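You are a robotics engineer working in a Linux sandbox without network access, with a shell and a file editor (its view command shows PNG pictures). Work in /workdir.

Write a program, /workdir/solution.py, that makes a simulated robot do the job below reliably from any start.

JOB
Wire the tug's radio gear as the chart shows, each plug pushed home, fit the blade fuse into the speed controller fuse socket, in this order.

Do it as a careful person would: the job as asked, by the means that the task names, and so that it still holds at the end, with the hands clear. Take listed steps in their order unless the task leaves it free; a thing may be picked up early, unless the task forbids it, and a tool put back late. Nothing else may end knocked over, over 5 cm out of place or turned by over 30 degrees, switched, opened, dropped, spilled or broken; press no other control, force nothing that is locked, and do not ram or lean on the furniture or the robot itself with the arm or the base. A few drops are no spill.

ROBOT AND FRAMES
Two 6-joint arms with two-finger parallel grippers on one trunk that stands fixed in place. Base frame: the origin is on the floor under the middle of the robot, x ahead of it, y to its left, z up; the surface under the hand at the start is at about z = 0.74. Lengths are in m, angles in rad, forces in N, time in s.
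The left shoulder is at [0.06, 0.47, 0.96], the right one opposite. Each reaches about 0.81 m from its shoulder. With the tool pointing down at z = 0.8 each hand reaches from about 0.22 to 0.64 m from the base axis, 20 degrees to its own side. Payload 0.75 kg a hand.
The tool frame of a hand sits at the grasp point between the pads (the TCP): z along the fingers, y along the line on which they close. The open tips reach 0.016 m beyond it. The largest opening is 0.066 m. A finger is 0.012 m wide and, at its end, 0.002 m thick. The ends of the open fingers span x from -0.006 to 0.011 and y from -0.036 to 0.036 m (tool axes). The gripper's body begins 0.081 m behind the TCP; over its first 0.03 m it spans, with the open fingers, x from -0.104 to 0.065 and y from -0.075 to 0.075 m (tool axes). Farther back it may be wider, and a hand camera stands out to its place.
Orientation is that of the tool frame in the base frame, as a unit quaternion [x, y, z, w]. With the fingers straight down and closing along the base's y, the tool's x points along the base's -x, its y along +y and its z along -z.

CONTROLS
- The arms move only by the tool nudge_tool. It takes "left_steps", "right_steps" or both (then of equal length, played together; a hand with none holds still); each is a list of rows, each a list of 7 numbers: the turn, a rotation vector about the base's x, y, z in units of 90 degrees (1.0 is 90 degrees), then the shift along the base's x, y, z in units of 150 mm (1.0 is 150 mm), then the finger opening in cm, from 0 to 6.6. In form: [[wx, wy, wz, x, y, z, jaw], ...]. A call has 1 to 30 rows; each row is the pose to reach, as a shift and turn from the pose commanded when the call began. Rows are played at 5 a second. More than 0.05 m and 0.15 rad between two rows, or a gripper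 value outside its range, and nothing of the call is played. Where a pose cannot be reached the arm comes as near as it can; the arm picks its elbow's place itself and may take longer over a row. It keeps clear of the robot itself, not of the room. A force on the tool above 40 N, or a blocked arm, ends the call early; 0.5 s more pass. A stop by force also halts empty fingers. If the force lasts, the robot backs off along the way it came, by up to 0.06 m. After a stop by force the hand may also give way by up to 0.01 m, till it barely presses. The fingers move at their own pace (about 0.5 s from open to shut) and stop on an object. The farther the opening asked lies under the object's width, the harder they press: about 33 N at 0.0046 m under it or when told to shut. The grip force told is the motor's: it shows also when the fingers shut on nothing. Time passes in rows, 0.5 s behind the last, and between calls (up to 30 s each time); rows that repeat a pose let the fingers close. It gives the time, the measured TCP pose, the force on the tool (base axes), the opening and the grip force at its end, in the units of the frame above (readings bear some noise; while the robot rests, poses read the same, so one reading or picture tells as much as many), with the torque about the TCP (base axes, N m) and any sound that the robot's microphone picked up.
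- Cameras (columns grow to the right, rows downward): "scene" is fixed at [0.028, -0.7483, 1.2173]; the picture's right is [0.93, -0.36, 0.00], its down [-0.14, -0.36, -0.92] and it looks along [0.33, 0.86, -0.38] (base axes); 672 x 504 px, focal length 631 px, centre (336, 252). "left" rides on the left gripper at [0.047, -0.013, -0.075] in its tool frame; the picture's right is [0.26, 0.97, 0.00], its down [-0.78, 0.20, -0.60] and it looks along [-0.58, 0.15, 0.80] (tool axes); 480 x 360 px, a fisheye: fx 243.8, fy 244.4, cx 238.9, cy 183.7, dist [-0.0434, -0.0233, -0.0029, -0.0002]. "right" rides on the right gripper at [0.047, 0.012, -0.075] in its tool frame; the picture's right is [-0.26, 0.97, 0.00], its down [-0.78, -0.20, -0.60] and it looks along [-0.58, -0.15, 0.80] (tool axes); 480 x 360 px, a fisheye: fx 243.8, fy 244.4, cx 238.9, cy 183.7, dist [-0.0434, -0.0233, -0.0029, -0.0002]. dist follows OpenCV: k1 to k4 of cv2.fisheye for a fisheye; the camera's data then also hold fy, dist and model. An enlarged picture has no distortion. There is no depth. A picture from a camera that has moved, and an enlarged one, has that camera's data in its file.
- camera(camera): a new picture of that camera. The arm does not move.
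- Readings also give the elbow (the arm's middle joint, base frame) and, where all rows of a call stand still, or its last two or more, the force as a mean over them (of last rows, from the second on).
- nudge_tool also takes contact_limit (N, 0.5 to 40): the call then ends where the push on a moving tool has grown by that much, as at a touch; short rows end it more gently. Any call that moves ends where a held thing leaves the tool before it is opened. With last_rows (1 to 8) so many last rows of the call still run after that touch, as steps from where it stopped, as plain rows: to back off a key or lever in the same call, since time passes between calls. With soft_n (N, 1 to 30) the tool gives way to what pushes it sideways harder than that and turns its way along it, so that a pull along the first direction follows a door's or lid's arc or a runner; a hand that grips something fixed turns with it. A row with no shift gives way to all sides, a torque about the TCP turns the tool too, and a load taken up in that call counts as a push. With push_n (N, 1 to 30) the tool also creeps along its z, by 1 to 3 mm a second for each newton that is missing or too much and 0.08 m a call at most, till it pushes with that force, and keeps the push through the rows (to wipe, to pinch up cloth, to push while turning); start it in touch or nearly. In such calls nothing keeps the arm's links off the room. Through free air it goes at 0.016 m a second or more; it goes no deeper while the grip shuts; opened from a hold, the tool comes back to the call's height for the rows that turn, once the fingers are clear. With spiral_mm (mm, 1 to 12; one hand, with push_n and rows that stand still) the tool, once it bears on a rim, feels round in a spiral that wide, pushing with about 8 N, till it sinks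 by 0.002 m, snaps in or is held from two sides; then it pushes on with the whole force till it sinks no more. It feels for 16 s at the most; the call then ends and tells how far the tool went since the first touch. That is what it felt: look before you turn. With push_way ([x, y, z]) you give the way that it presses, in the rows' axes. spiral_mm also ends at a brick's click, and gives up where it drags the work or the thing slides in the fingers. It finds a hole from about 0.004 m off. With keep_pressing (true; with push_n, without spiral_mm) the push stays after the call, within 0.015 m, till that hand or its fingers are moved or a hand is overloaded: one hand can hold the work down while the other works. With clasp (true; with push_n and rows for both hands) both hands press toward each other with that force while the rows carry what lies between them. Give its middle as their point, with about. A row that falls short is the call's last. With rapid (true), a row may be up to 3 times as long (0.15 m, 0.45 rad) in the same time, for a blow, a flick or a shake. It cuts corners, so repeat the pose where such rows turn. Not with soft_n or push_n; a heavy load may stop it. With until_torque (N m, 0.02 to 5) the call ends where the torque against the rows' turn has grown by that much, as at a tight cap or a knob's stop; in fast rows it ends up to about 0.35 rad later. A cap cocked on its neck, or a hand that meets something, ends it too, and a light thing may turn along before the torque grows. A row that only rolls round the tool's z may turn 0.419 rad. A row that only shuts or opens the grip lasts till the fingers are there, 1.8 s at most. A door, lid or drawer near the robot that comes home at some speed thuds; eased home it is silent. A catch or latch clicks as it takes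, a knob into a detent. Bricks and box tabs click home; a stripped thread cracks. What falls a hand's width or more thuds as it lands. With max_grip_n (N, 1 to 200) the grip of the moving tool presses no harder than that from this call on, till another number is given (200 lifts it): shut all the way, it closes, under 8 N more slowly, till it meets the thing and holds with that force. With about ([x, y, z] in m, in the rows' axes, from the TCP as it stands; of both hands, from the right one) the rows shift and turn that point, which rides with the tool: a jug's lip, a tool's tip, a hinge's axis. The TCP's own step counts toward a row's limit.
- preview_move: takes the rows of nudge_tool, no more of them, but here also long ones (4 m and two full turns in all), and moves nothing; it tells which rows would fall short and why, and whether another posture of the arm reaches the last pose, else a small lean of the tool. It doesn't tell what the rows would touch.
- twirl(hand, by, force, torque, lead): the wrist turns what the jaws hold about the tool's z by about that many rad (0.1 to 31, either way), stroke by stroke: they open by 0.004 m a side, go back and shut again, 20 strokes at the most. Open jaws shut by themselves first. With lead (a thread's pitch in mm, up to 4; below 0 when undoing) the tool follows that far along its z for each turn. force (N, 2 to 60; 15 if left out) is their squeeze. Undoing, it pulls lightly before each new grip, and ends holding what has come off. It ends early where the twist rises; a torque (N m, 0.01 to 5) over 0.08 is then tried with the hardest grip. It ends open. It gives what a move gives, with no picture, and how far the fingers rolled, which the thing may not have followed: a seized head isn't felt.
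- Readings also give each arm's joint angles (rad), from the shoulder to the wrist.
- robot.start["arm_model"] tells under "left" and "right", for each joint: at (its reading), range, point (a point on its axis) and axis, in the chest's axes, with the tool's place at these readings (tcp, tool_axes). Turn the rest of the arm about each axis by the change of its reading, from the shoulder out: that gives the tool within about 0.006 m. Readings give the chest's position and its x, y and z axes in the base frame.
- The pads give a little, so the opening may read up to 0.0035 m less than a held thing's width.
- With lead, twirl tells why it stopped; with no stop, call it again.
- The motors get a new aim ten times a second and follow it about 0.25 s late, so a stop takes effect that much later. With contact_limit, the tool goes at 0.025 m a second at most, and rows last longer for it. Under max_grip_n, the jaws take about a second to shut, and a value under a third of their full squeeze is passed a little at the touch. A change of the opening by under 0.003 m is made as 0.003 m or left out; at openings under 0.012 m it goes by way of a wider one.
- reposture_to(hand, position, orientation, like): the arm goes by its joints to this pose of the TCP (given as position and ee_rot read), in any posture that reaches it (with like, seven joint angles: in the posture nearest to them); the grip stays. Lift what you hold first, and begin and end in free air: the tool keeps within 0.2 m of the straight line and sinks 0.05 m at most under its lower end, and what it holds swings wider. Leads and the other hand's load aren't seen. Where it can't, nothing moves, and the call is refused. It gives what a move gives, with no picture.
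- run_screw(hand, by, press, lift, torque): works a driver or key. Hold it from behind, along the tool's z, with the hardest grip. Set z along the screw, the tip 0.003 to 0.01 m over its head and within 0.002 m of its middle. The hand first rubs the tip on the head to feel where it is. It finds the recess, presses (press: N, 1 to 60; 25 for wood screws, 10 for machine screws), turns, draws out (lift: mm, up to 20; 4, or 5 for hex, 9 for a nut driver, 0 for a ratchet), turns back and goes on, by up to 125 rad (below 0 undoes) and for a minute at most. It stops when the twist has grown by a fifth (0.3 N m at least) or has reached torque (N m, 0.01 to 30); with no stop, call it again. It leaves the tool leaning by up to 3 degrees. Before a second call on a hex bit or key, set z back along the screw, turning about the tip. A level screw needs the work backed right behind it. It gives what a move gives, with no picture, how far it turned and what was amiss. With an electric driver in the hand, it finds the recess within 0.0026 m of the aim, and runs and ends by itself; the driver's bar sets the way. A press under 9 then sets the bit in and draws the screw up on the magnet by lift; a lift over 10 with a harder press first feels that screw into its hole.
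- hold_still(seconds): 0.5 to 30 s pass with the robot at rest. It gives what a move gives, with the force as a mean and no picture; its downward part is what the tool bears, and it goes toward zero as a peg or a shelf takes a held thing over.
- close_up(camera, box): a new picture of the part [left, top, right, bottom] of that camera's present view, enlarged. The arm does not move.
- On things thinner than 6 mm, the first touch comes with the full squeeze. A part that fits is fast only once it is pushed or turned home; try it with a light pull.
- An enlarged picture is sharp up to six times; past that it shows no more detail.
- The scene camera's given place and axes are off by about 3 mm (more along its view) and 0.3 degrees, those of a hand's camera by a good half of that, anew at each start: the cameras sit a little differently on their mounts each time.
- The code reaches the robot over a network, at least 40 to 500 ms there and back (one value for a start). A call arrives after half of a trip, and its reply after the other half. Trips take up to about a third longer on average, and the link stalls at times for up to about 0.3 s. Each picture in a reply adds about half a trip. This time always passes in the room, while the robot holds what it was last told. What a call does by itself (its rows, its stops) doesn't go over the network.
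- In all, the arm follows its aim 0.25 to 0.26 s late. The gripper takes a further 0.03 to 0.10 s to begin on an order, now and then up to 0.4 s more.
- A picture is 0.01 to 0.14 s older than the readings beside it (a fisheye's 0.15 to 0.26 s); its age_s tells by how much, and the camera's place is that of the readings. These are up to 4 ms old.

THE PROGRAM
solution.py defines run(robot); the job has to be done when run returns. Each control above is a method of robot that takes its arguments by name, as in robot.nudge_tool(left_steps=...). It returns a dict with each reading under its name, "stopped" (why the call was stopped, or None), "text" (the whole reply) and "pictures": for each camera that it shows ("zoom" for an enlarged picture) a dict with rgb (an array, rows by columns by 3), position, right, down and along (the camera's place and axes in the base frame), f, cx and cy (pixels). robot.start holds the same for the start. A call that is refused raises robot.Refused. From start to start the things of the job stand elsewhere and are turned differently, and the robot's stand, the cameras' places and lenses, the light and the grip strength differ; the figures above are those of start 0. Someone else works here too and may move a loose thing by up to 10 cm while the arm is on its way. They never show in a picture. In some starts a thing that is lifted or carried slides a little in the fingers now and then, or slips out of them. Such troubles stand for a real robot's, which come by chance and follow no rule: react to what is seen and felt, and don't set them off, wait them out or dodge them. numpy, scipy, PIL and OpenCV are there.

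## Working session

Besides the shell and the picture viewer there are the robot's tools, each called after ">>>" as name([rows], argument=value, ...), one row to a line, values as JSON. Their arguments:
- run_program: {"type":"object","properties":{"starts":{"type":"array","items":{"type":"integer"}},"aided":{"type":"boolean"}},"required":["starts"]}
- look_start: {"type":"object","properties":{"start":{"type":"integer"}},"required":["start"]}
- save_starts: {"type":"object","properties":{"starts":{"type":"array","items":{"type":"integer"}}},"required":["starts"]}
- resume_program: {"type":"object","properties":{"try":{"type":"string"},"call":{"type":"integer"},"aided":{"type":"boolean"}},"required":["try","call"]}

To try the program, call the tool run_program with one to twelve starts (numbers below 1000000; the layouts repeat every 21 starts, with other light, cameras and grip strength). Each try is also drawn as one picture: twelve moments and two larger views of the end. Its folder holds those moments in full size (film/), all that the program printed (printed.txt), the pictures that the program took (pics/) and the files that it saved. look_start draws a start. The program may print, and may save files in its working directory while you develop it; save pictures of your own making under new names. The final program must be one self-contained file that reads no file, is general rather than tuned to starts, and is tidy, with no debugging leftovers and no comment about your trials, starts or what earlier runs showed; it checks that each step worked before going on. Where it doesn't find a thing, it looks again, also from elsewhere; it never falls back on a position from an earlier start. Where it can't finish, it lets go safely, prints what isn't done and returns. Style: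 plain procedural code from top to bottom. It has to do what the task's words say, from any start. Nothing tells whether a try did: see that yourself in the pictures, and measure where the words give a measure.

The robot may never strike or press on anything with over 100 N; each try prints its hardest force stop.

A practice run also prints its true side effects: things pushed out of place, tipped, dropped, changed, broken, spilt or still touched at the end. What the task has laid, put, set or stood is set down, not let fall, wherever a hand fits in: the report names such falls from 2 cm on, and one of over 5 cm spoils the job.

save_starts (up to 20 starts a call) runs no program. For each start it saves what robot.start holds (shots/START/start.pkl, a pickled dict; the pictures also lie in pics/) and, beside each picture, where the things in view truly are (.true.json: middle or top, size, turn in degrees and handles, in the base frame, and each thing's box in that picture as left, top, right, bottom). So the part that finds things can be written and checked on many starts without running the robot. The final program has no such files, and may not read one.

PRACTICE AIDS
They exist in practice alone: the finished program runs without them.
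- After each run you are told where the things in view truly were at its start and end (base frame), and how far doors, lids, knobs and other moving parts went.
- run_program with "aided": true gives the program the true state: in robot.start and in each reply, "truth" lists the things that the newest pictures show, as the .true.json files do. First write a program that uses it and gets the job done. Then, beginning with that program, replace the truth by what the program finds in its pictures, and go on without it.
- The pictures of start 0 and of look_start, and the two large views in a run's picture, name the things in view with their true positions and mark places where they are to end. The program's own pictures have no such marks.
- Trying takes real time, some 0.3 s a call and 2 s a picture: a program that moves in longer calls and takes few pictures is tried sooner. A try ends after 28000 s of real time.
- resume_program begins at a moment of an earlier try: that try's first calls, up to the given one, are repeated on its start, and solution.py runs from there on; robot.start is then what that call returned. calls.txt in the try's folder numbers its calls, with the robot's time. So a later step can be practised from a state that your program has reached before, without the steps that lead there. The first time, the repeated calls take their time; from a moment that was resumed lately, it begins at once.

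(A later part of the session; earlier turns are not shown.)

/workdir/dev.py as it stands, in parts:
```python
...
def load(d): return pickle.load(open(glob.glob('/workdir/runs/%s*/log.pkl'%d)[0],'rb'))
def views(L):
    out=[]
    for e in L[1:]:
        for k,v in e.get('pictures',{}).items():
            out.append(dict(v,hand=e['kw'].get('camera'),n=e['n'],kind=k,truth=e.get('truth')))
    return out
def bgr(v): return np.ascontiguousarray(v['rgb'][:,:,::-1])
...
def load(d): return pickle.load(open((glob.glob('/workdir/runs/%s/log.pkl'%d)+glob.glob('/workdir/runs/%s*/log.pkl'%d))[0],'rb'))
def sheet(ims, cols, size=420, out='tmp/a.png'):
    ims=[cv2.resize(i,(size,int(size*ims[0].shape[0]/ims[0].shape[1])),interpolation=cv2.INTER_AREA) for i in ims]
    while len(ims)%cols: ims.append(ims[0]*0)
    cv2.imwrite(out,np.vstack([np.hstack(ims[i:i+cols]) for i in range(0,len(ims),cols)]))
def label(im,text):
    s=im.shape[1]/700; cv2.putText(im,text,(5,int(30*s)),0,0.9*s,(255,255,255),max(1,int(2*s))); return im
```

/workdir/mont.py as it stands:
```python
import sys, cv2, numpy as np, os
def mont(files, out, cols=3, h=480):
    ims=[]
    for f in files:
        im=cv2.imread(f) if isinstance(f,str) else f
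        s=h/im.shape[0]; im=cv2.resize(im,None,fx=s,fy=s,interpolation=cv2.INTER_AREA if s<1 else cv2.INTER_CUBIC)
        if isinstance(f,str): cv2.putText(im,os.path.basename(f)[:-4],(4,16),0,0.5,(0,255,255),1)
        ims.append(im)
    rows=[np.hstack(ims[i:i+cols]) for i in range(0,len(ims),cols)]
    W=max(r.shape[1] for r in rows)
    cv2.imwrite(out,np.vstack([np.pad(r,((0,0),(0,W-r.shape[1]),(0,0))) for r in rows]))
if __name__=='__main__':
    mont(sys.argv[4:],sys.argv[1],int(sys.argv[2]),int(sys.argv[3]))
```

View /workdir/tmp/a.png

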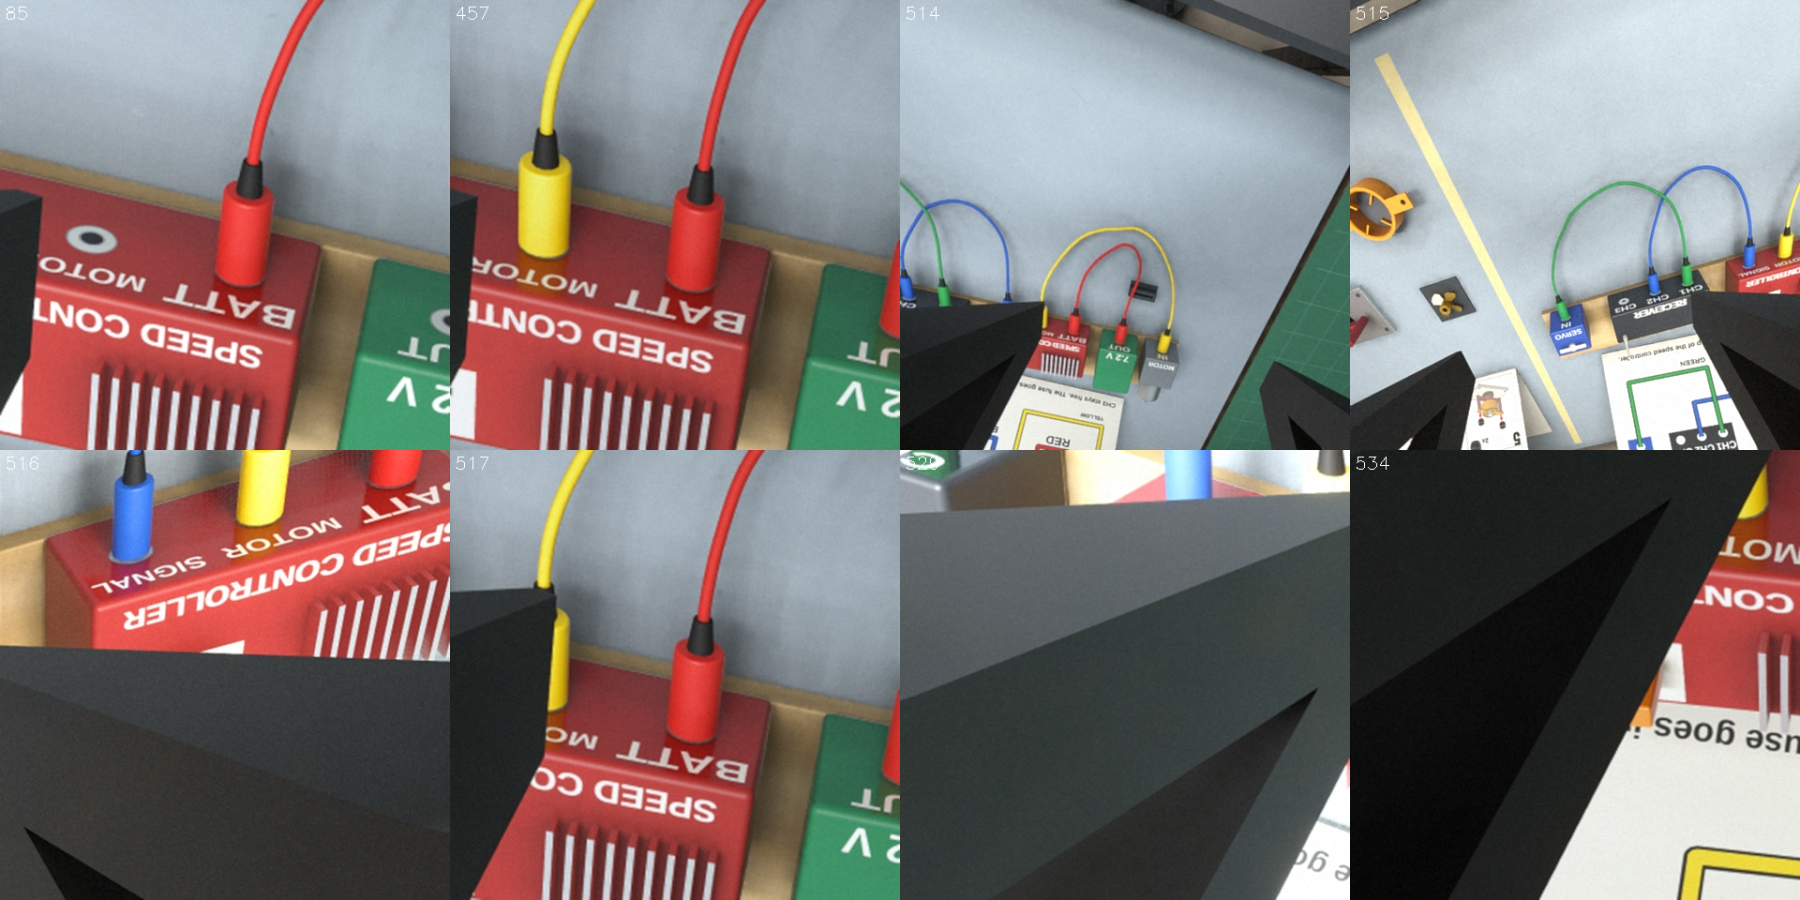

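```bash
cd /workdir; sed -n '/^\[190\]/,/^\[205\]/p' runs/027_start0/notes.txt | cut -c1-170; sed -n '/^\[12[0-9]\]/,/^\[140\]/p' runs/027_start0/notes.txt | grep -v land| cut -c1-150; cat > t18.py <<'E'
from dev import *
L=load('027_start0')
ims=[label(bgr(v),str(v['n'])) for v in views(L) if 187<=v['n']<=204]
sheet(ims,4,450)
for n in range(193,203):
    e=L[n]
    if 'left_position' in e: print(n,e['name'],np.array(e['left_position'])-[0.515,0,0.74],e['left_ft_force'],e['left_opening'],len(e['kw'].get('left_steps',[])))
E
./py t18.py
```

```text
[190] fuses [([23.0, 343.0, 3.0], np.float64(0.67), 0.2)]
[190] SURVEY set() [('yellow', [-253.0, -165.0], -91), ('green', [-232.0, 99.0], 97), ('yellow', [-245.0, 200.0], 89), ('green', [-188.0, -251.0], -82), ('red', [-88.0, 8
[190] MOVE left red [-0.0878  0.0078] BATT 0.5645
[191]      land False [-1.7 11.4 33.1 11.1 -8.2 -2.3] [ -7.2   7.6 -16.8] [ 2.6 23.2  8.4  1.2  5.1  1.8] [-1  1  1 -1 -1  1] left False
[192] again [-0.4 -2.6 -1.6] [-0.      0.4479 -0.5333] 0.0058 0.9241
[192] grip 0.2725 pitch 12 inset 2.0 open 0.027 lean 0.0
[193]      land True [ -1.1  -3.8   1.7   0.7 -11.2  -5.9] [ 1.8 -1.5  2.1] [ 2.6 23.2  8.4  1.2  5.1  1.8] [ 1  1 -1 -1 -1  1] left False
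[194] again [-0.8457  0.4748  0.1064] [-0.      0.6376 -0.1373] 0.0059 0.9367
[195]      land True [-1.2 -2.7  0.1  2.5 -4.7 -6.2] [ 1.1 -0.9  1.7] [ 2.9 24.   8.8  1.4  2.9  2.9] [ 0  1 -1 -1  1  1] left False
[196]      land True [-1.5 -1.8  1.7  0.3 -6.5 -5.3] [ 1.3 -0.3  0.7] [ 2.9 24.5  8.8  1.9  3.8  4.2] [ 1  1  0 -1  1  1] left False
[197]      land True [ -5.3 -24.8   8.   -0.9  -8.6  -6.9] [ 5.  -1.1 12.4] [ 3.2 24.9  8.8  1.9  5.1  5.2] [ 0  1 -1  0 -1  1] left True
[197] down [-6.   3.5 -9.9]
[198] shut 0.0132
[199]      land False [ -6.1  13.7  -8.2   3.7  -2.1 -12. ] [ 2.9  1.1 -5.3] [ 3.2 24.9  8.8  1.9  5.1  5.2] [ 0 -1 -1  1  1 -1] left False
[200]    <200> stopped in row 8 (left hand): the force on the tool passed its limit at 40 N (the readings are from after the stop); the commanded pose is now the measured
[200]      land False [-0. -0. -0. -0. -0. -0.] [ -9.  -51.3  41.3] [ 3.2 24.9  8.8  1.9  5.1  5.2] [-1  1 -1  1 -1 -1] left False
[201]      land False [  3.5  15.5 -33.2  -1.9  25.2  -9.9] [-0.4 -1.7  3.6] [ 3.2 24.9  8.8  1.9  5.1  5.2] [ 1 -1 -1 -1  1  1] left False
[204] inspect BATT 8.7 0.06
[205] fuses [([24.0, 343.0, 3.0], np.float64(0.66), 0.2)]
[120]   push 2.5 0.0 [-8.6  0.2 -0.1] [-15.  13.   5.]
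[121]   push 2.5 0.0 [-7.9  0.4 -0.2] [-18.  16.   5.]
[122]   push 2.5 0.0 [-7.8  0.3 -0.2] [-6.  2.  2.]
[123]   push 3.8 0.0 [-7.3  0.1 -0.1] [-8.  3. -1.]
[124]   push 5.0 0.0 [-4.9  0.3 -0.2] [-11.   8.  -2.]
[125]   push 4.5 0.0 [-3.7 -0.1  0.2] [-22.  18.   5.]
[126]   push 4.5 0.0 [-3.5 -0.1  0.2] [-23.  19.   5.]
[127]   push 5.8 0.0 [-3.4 -0.2 -0. ] [-23.  18.   5.]
[128]   push 7.0 0.0 [-3.1 -0.2 -0. ] [-9.  1.  4.]
[129]   push 8.2 0.0 [-2.9 -0.1 -0.1] [-16.   7.   3.]
[130]   push 9.5 0.0 [-3.  -0.1  0.1] [-17.   8.   1.]
[131]   push 10.8 0.0 [-2.  -0.4 -0.3] [-32.  22.   4.]
[132]    <132> None ['heard: snap']
[132]   push 10.8 0.0 [1.6 0.2 0. ] [-6. -4. -7.]
[133] RESULT blue SIGNAL True
[134]     truth-est [-1.6 -0.   2.3] at [-12.  23.  43.] tilt 88 est 89.9
[140] inspect SIGNAL -0.1 1.0
193 nudge_tool [-0.0896  0.0158  0.0375] [1.6, -3.1, -1.2] 0.027 8
195 nudge_tool [-0.0903  0.0172  0.0373] [-3.0, 3.6, -0.4] 0.027 6
196 nudge_tool [-0.0901  0.0178  0.0363] [0.4, -1.3, -1.9] 0.027 6
197 nudge_tool [-0.0851  0.0151  0.0256] [-2.8, 5.3, 4.0] 0.0273 9
198 nudge_tool [-0.0814  0.0174  0.0258] [2.9, 0.8, 4.0] 0.0132 3
199 nudge_tool [-0.0785  0.0185  0.0905] [5.0, -4.1, -4.2] 0.013 9
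200 nudge_tool [-0.0763  0.0657  0.092 ] [-1.6, 3.0, -6.2] 0.0024 16
201 nudge_tool [-0.2354  0.1683  0.4236] [0.5, -2.7, 4.5] 0.0659 14
```

View /workdir/tmp/a.png

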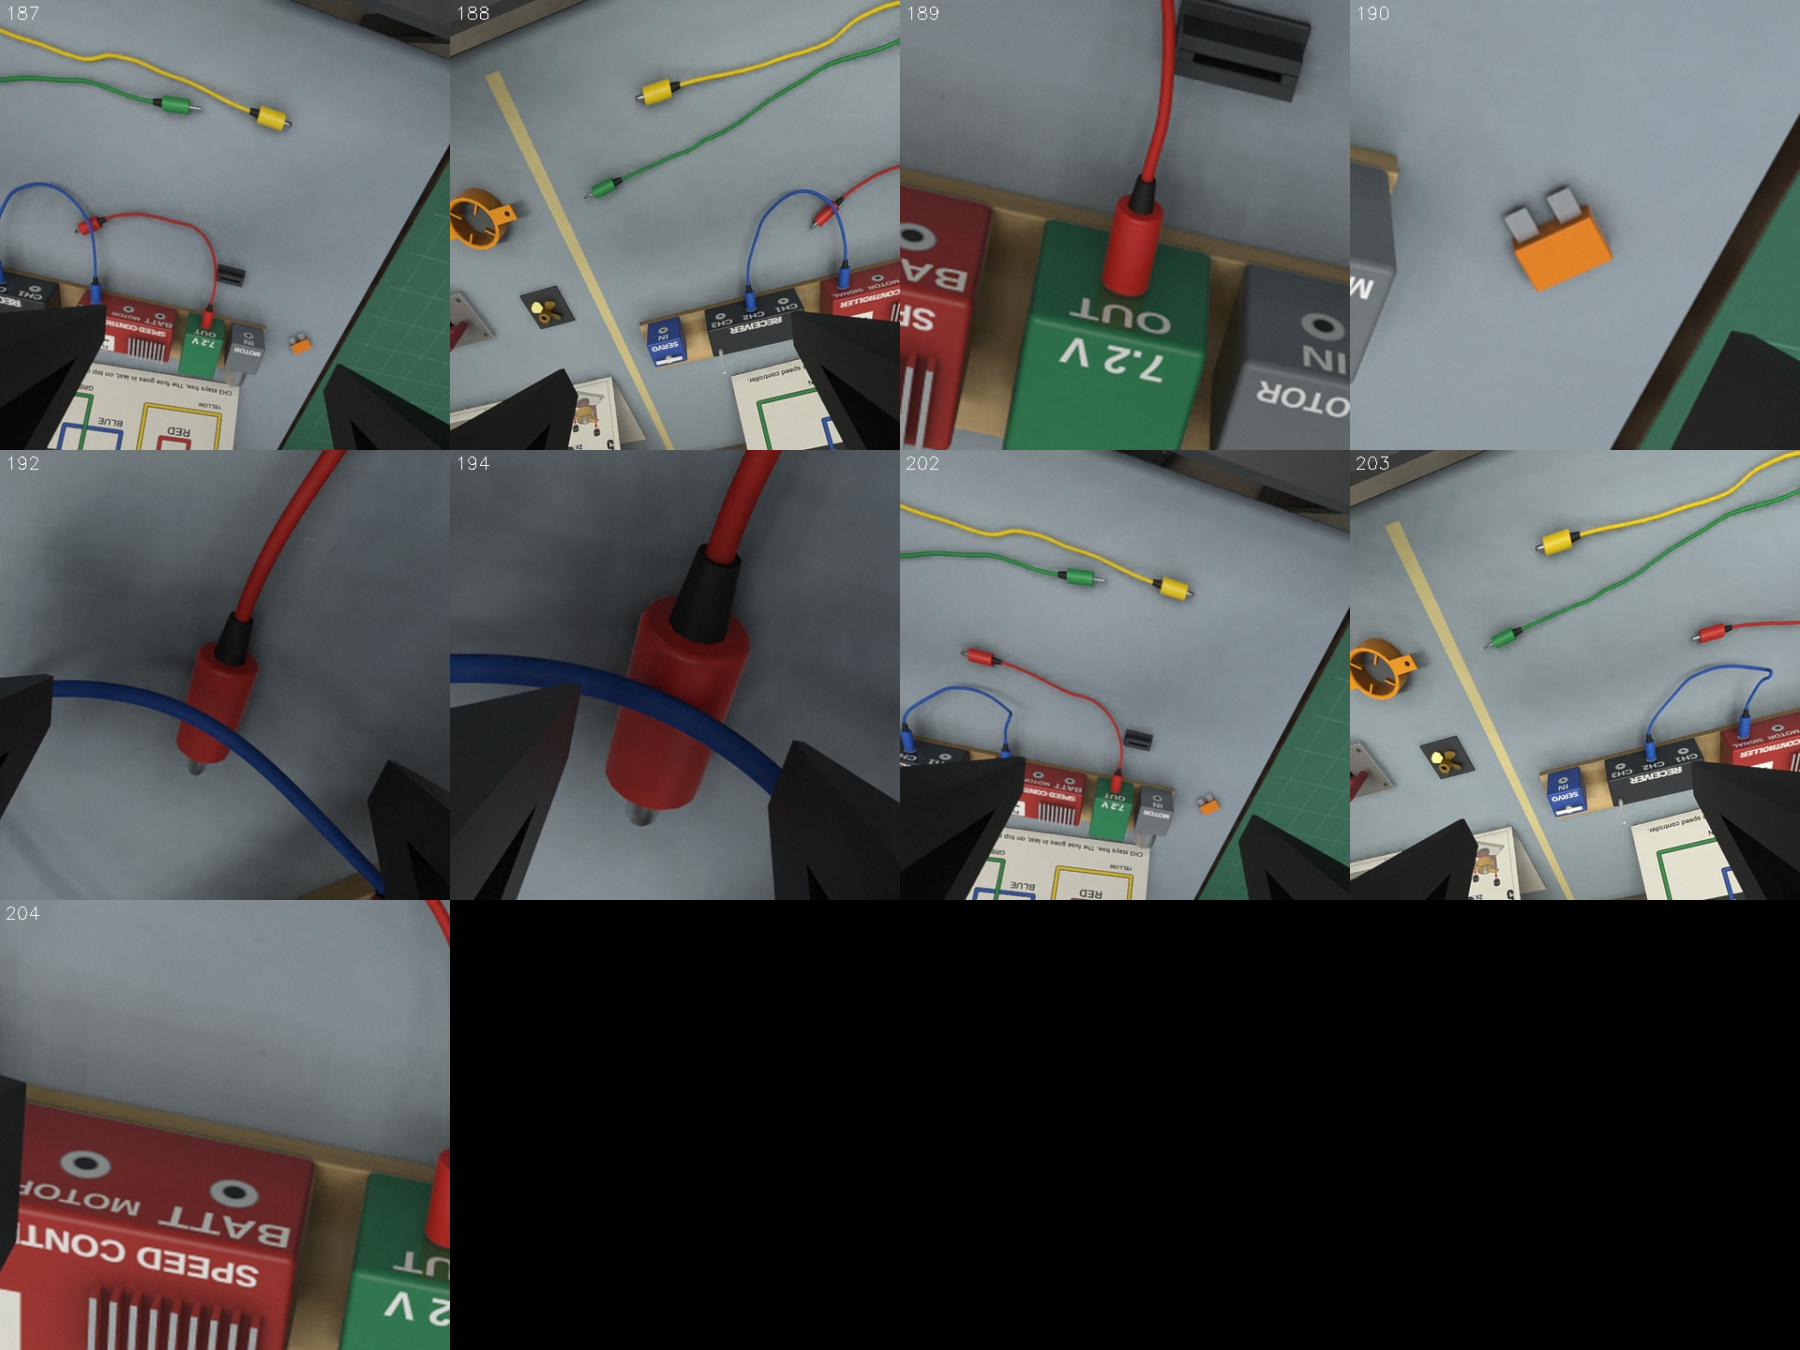

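```bash
cd /workdir; grep "inspect SIGNAL" runs/027_start0/notes.txt; cat > t18.py <<'E'
from dev import *
L=load('027_start0'); last={}
for e in L:
    for t in e.get('truth') or []:
        if t['name']=='blue plug' and t['centre'][0]>0.495:
            k=t['centre'][1]>0; v=(t['centre'],t['yaw'],t['tilt'])
            if last.get(k)!=v: print(e['n'],v)
            last[k]=v
print([t for t in L[-1]['truth'] if 'lead' in t['name']])
import collections
for r in ('027_start0','027_start2','027_start12'):
    L=load(r); print(collections.Counter(l for e in L for l in e['text'].split('\n') if 'heard' in l))
    import os
print(open('runs/027_start0/printed.txt').read()[:500]); print(os.listdir('runs/027_start0'))
E
./py t18.py; tail -5 runs/027_start0/calls.txt | cut -c1-200
```

```text
[140] inspect SIGNAL -0.1 1.0
[478] inspect SIGNAL 1.6 0.99
[533] inspect SIGNAL 1.6 0.99
70 ([0.496, -0.103, 0.782], 94.0, 89)
71 ([0.497, -0.103, 0.782], 94.0, 89)
73 ([0.497, -0.103, 0.782], 95.0, 89)
74 ([0.498, -0.103, 0.782], 95.0, 89)
75 ([0.498, -0.103, 0.783], 95.0, 89)
76 ([0.498, -0.103, 0.782], 93.0, 89)
77 ([0.498, -0.103, 0.783], 97.0, 88)
78 ([0.498, -0.103, 0.783], 98.0, 88)
81 ([0.498, -0.103, 0.783], 99.0, 88)
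83 ([0.499, -0.103, 0.783], 103.0, 87)
85 ([0.499, -0.103, 0.783], 100.0, 87)
86 ([0.503, -0.103, 0.782], 95.0, 89)
87 ([0.503, -0.103, 0.782], 94.0, 89)
89 ([0.503, -0.103, 0.782], 93.0, 89)
103 ([0.503, -0.103, 0.782], 92.0, 89)
113 ([0.503, -0.103, 0.782], 92.0, 90)
120 ([0.503, -0.103, 0.782], 91.0, 90)
124 ([0.496, 0.023, 0.783], 90.0, 89)
125 ([0.497, 0.023, 0.783], 90.0, 88)
126 ([0.498, 0.023, 0.783], 90.0, 88)
127 ([0.498, 0.023, 0.783], 89.0, 88)
128 ([0.498, 0.023, 0.783], 90.0, 88)
130 ([0.498, 0.023, 0.783], 89.0, 88)
131 ([0.499, 0.023, 0.783], 90.0, 89)
132 ([0.502, 0.023, 0.783], 89.0, 88)
133 ([0.503, 0.023, 0.783], 89.0, 88)
135 ([0.503, 0.023, 0.782], 90.0, 89)
193 ([0.503, 0.023, 0.782], 91.0, 91)
196 ([0.503, 0.023, 0.781], 91.0, 91)
197 ([0.503, 0.023, 0.78], 93.0, 94)
198 ([0.503, 0.023, 0.78], 95.0, 96)
199 ([0.502, 0.023, 0.783], 88.0, 86)
200 ([0.502, 0.026, 0.785], 73.0, 82)
200 ([0.503, -0.101, 0.782], 87.0, 89)
201 ([0.501, 0.023, 0.782], 88.0, 89)
201 ([0.503, -0.103, 0.782], 89.0, 90)
208 ([0.501, 0.023, 0.782], 89.0, 89)
214 ([0.501, 0.023, 0.782], 89.0, 90)
[{'name': 'red lead', 'centre': [0.428, 0.148, 0.772], 'corners': [[0.396, 0.167, 0.76], [0.398, 0.126, 0.767], [0.479, 0.112, 0.784], [0.479, 0.18, 0.783]], 'top_z': 0.784}, {'name': 'yellow lead', 'centre': [0.414, 0.159, 0.764], 'corners': [[0.389, 0.214, 0.755], [0.401, 0.098, 0.76], [0.479, 0.067, 0.783], [0.478, 0.245, 0.783]], 'top_z': 0.783}, {'name': 'blue lead', 'centre': [0.438, -0.018, 0.782], 'corners': [[0.421, 0.037, 0.806], [0.456, -0.091, 0.779], [0.479, -0.103, 0.782], [0.477, 0.024, 0.782]], 'top_z': 0.81}, {'name': 'green lead', 'centre': [0.416, -0.141, 0.767], 'corners': [[0.402, -0.074, 0.766], [0.414, -0.21, 0.765], [0.479, -0.235, 0.782], [0.478, -0.058, 0.783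]], 'top_z': 0.783}]
Counter({'heard: snap': 9, 'heard: thud': 1})
Counter({'heard: snap': 9})
Counter({'heard: snap': 9})
seated 9

['film', 'calls.txt', 'solution.py', 'notes.txt', 'printed.txt', 'pics', 'log.pkl', 'film.png']
547 818.1 s close_up
548 818.5 s close_up
549 818.8 s close_up
550 821.6 s nudge_tool
551 824.1 s nudge_tool
```

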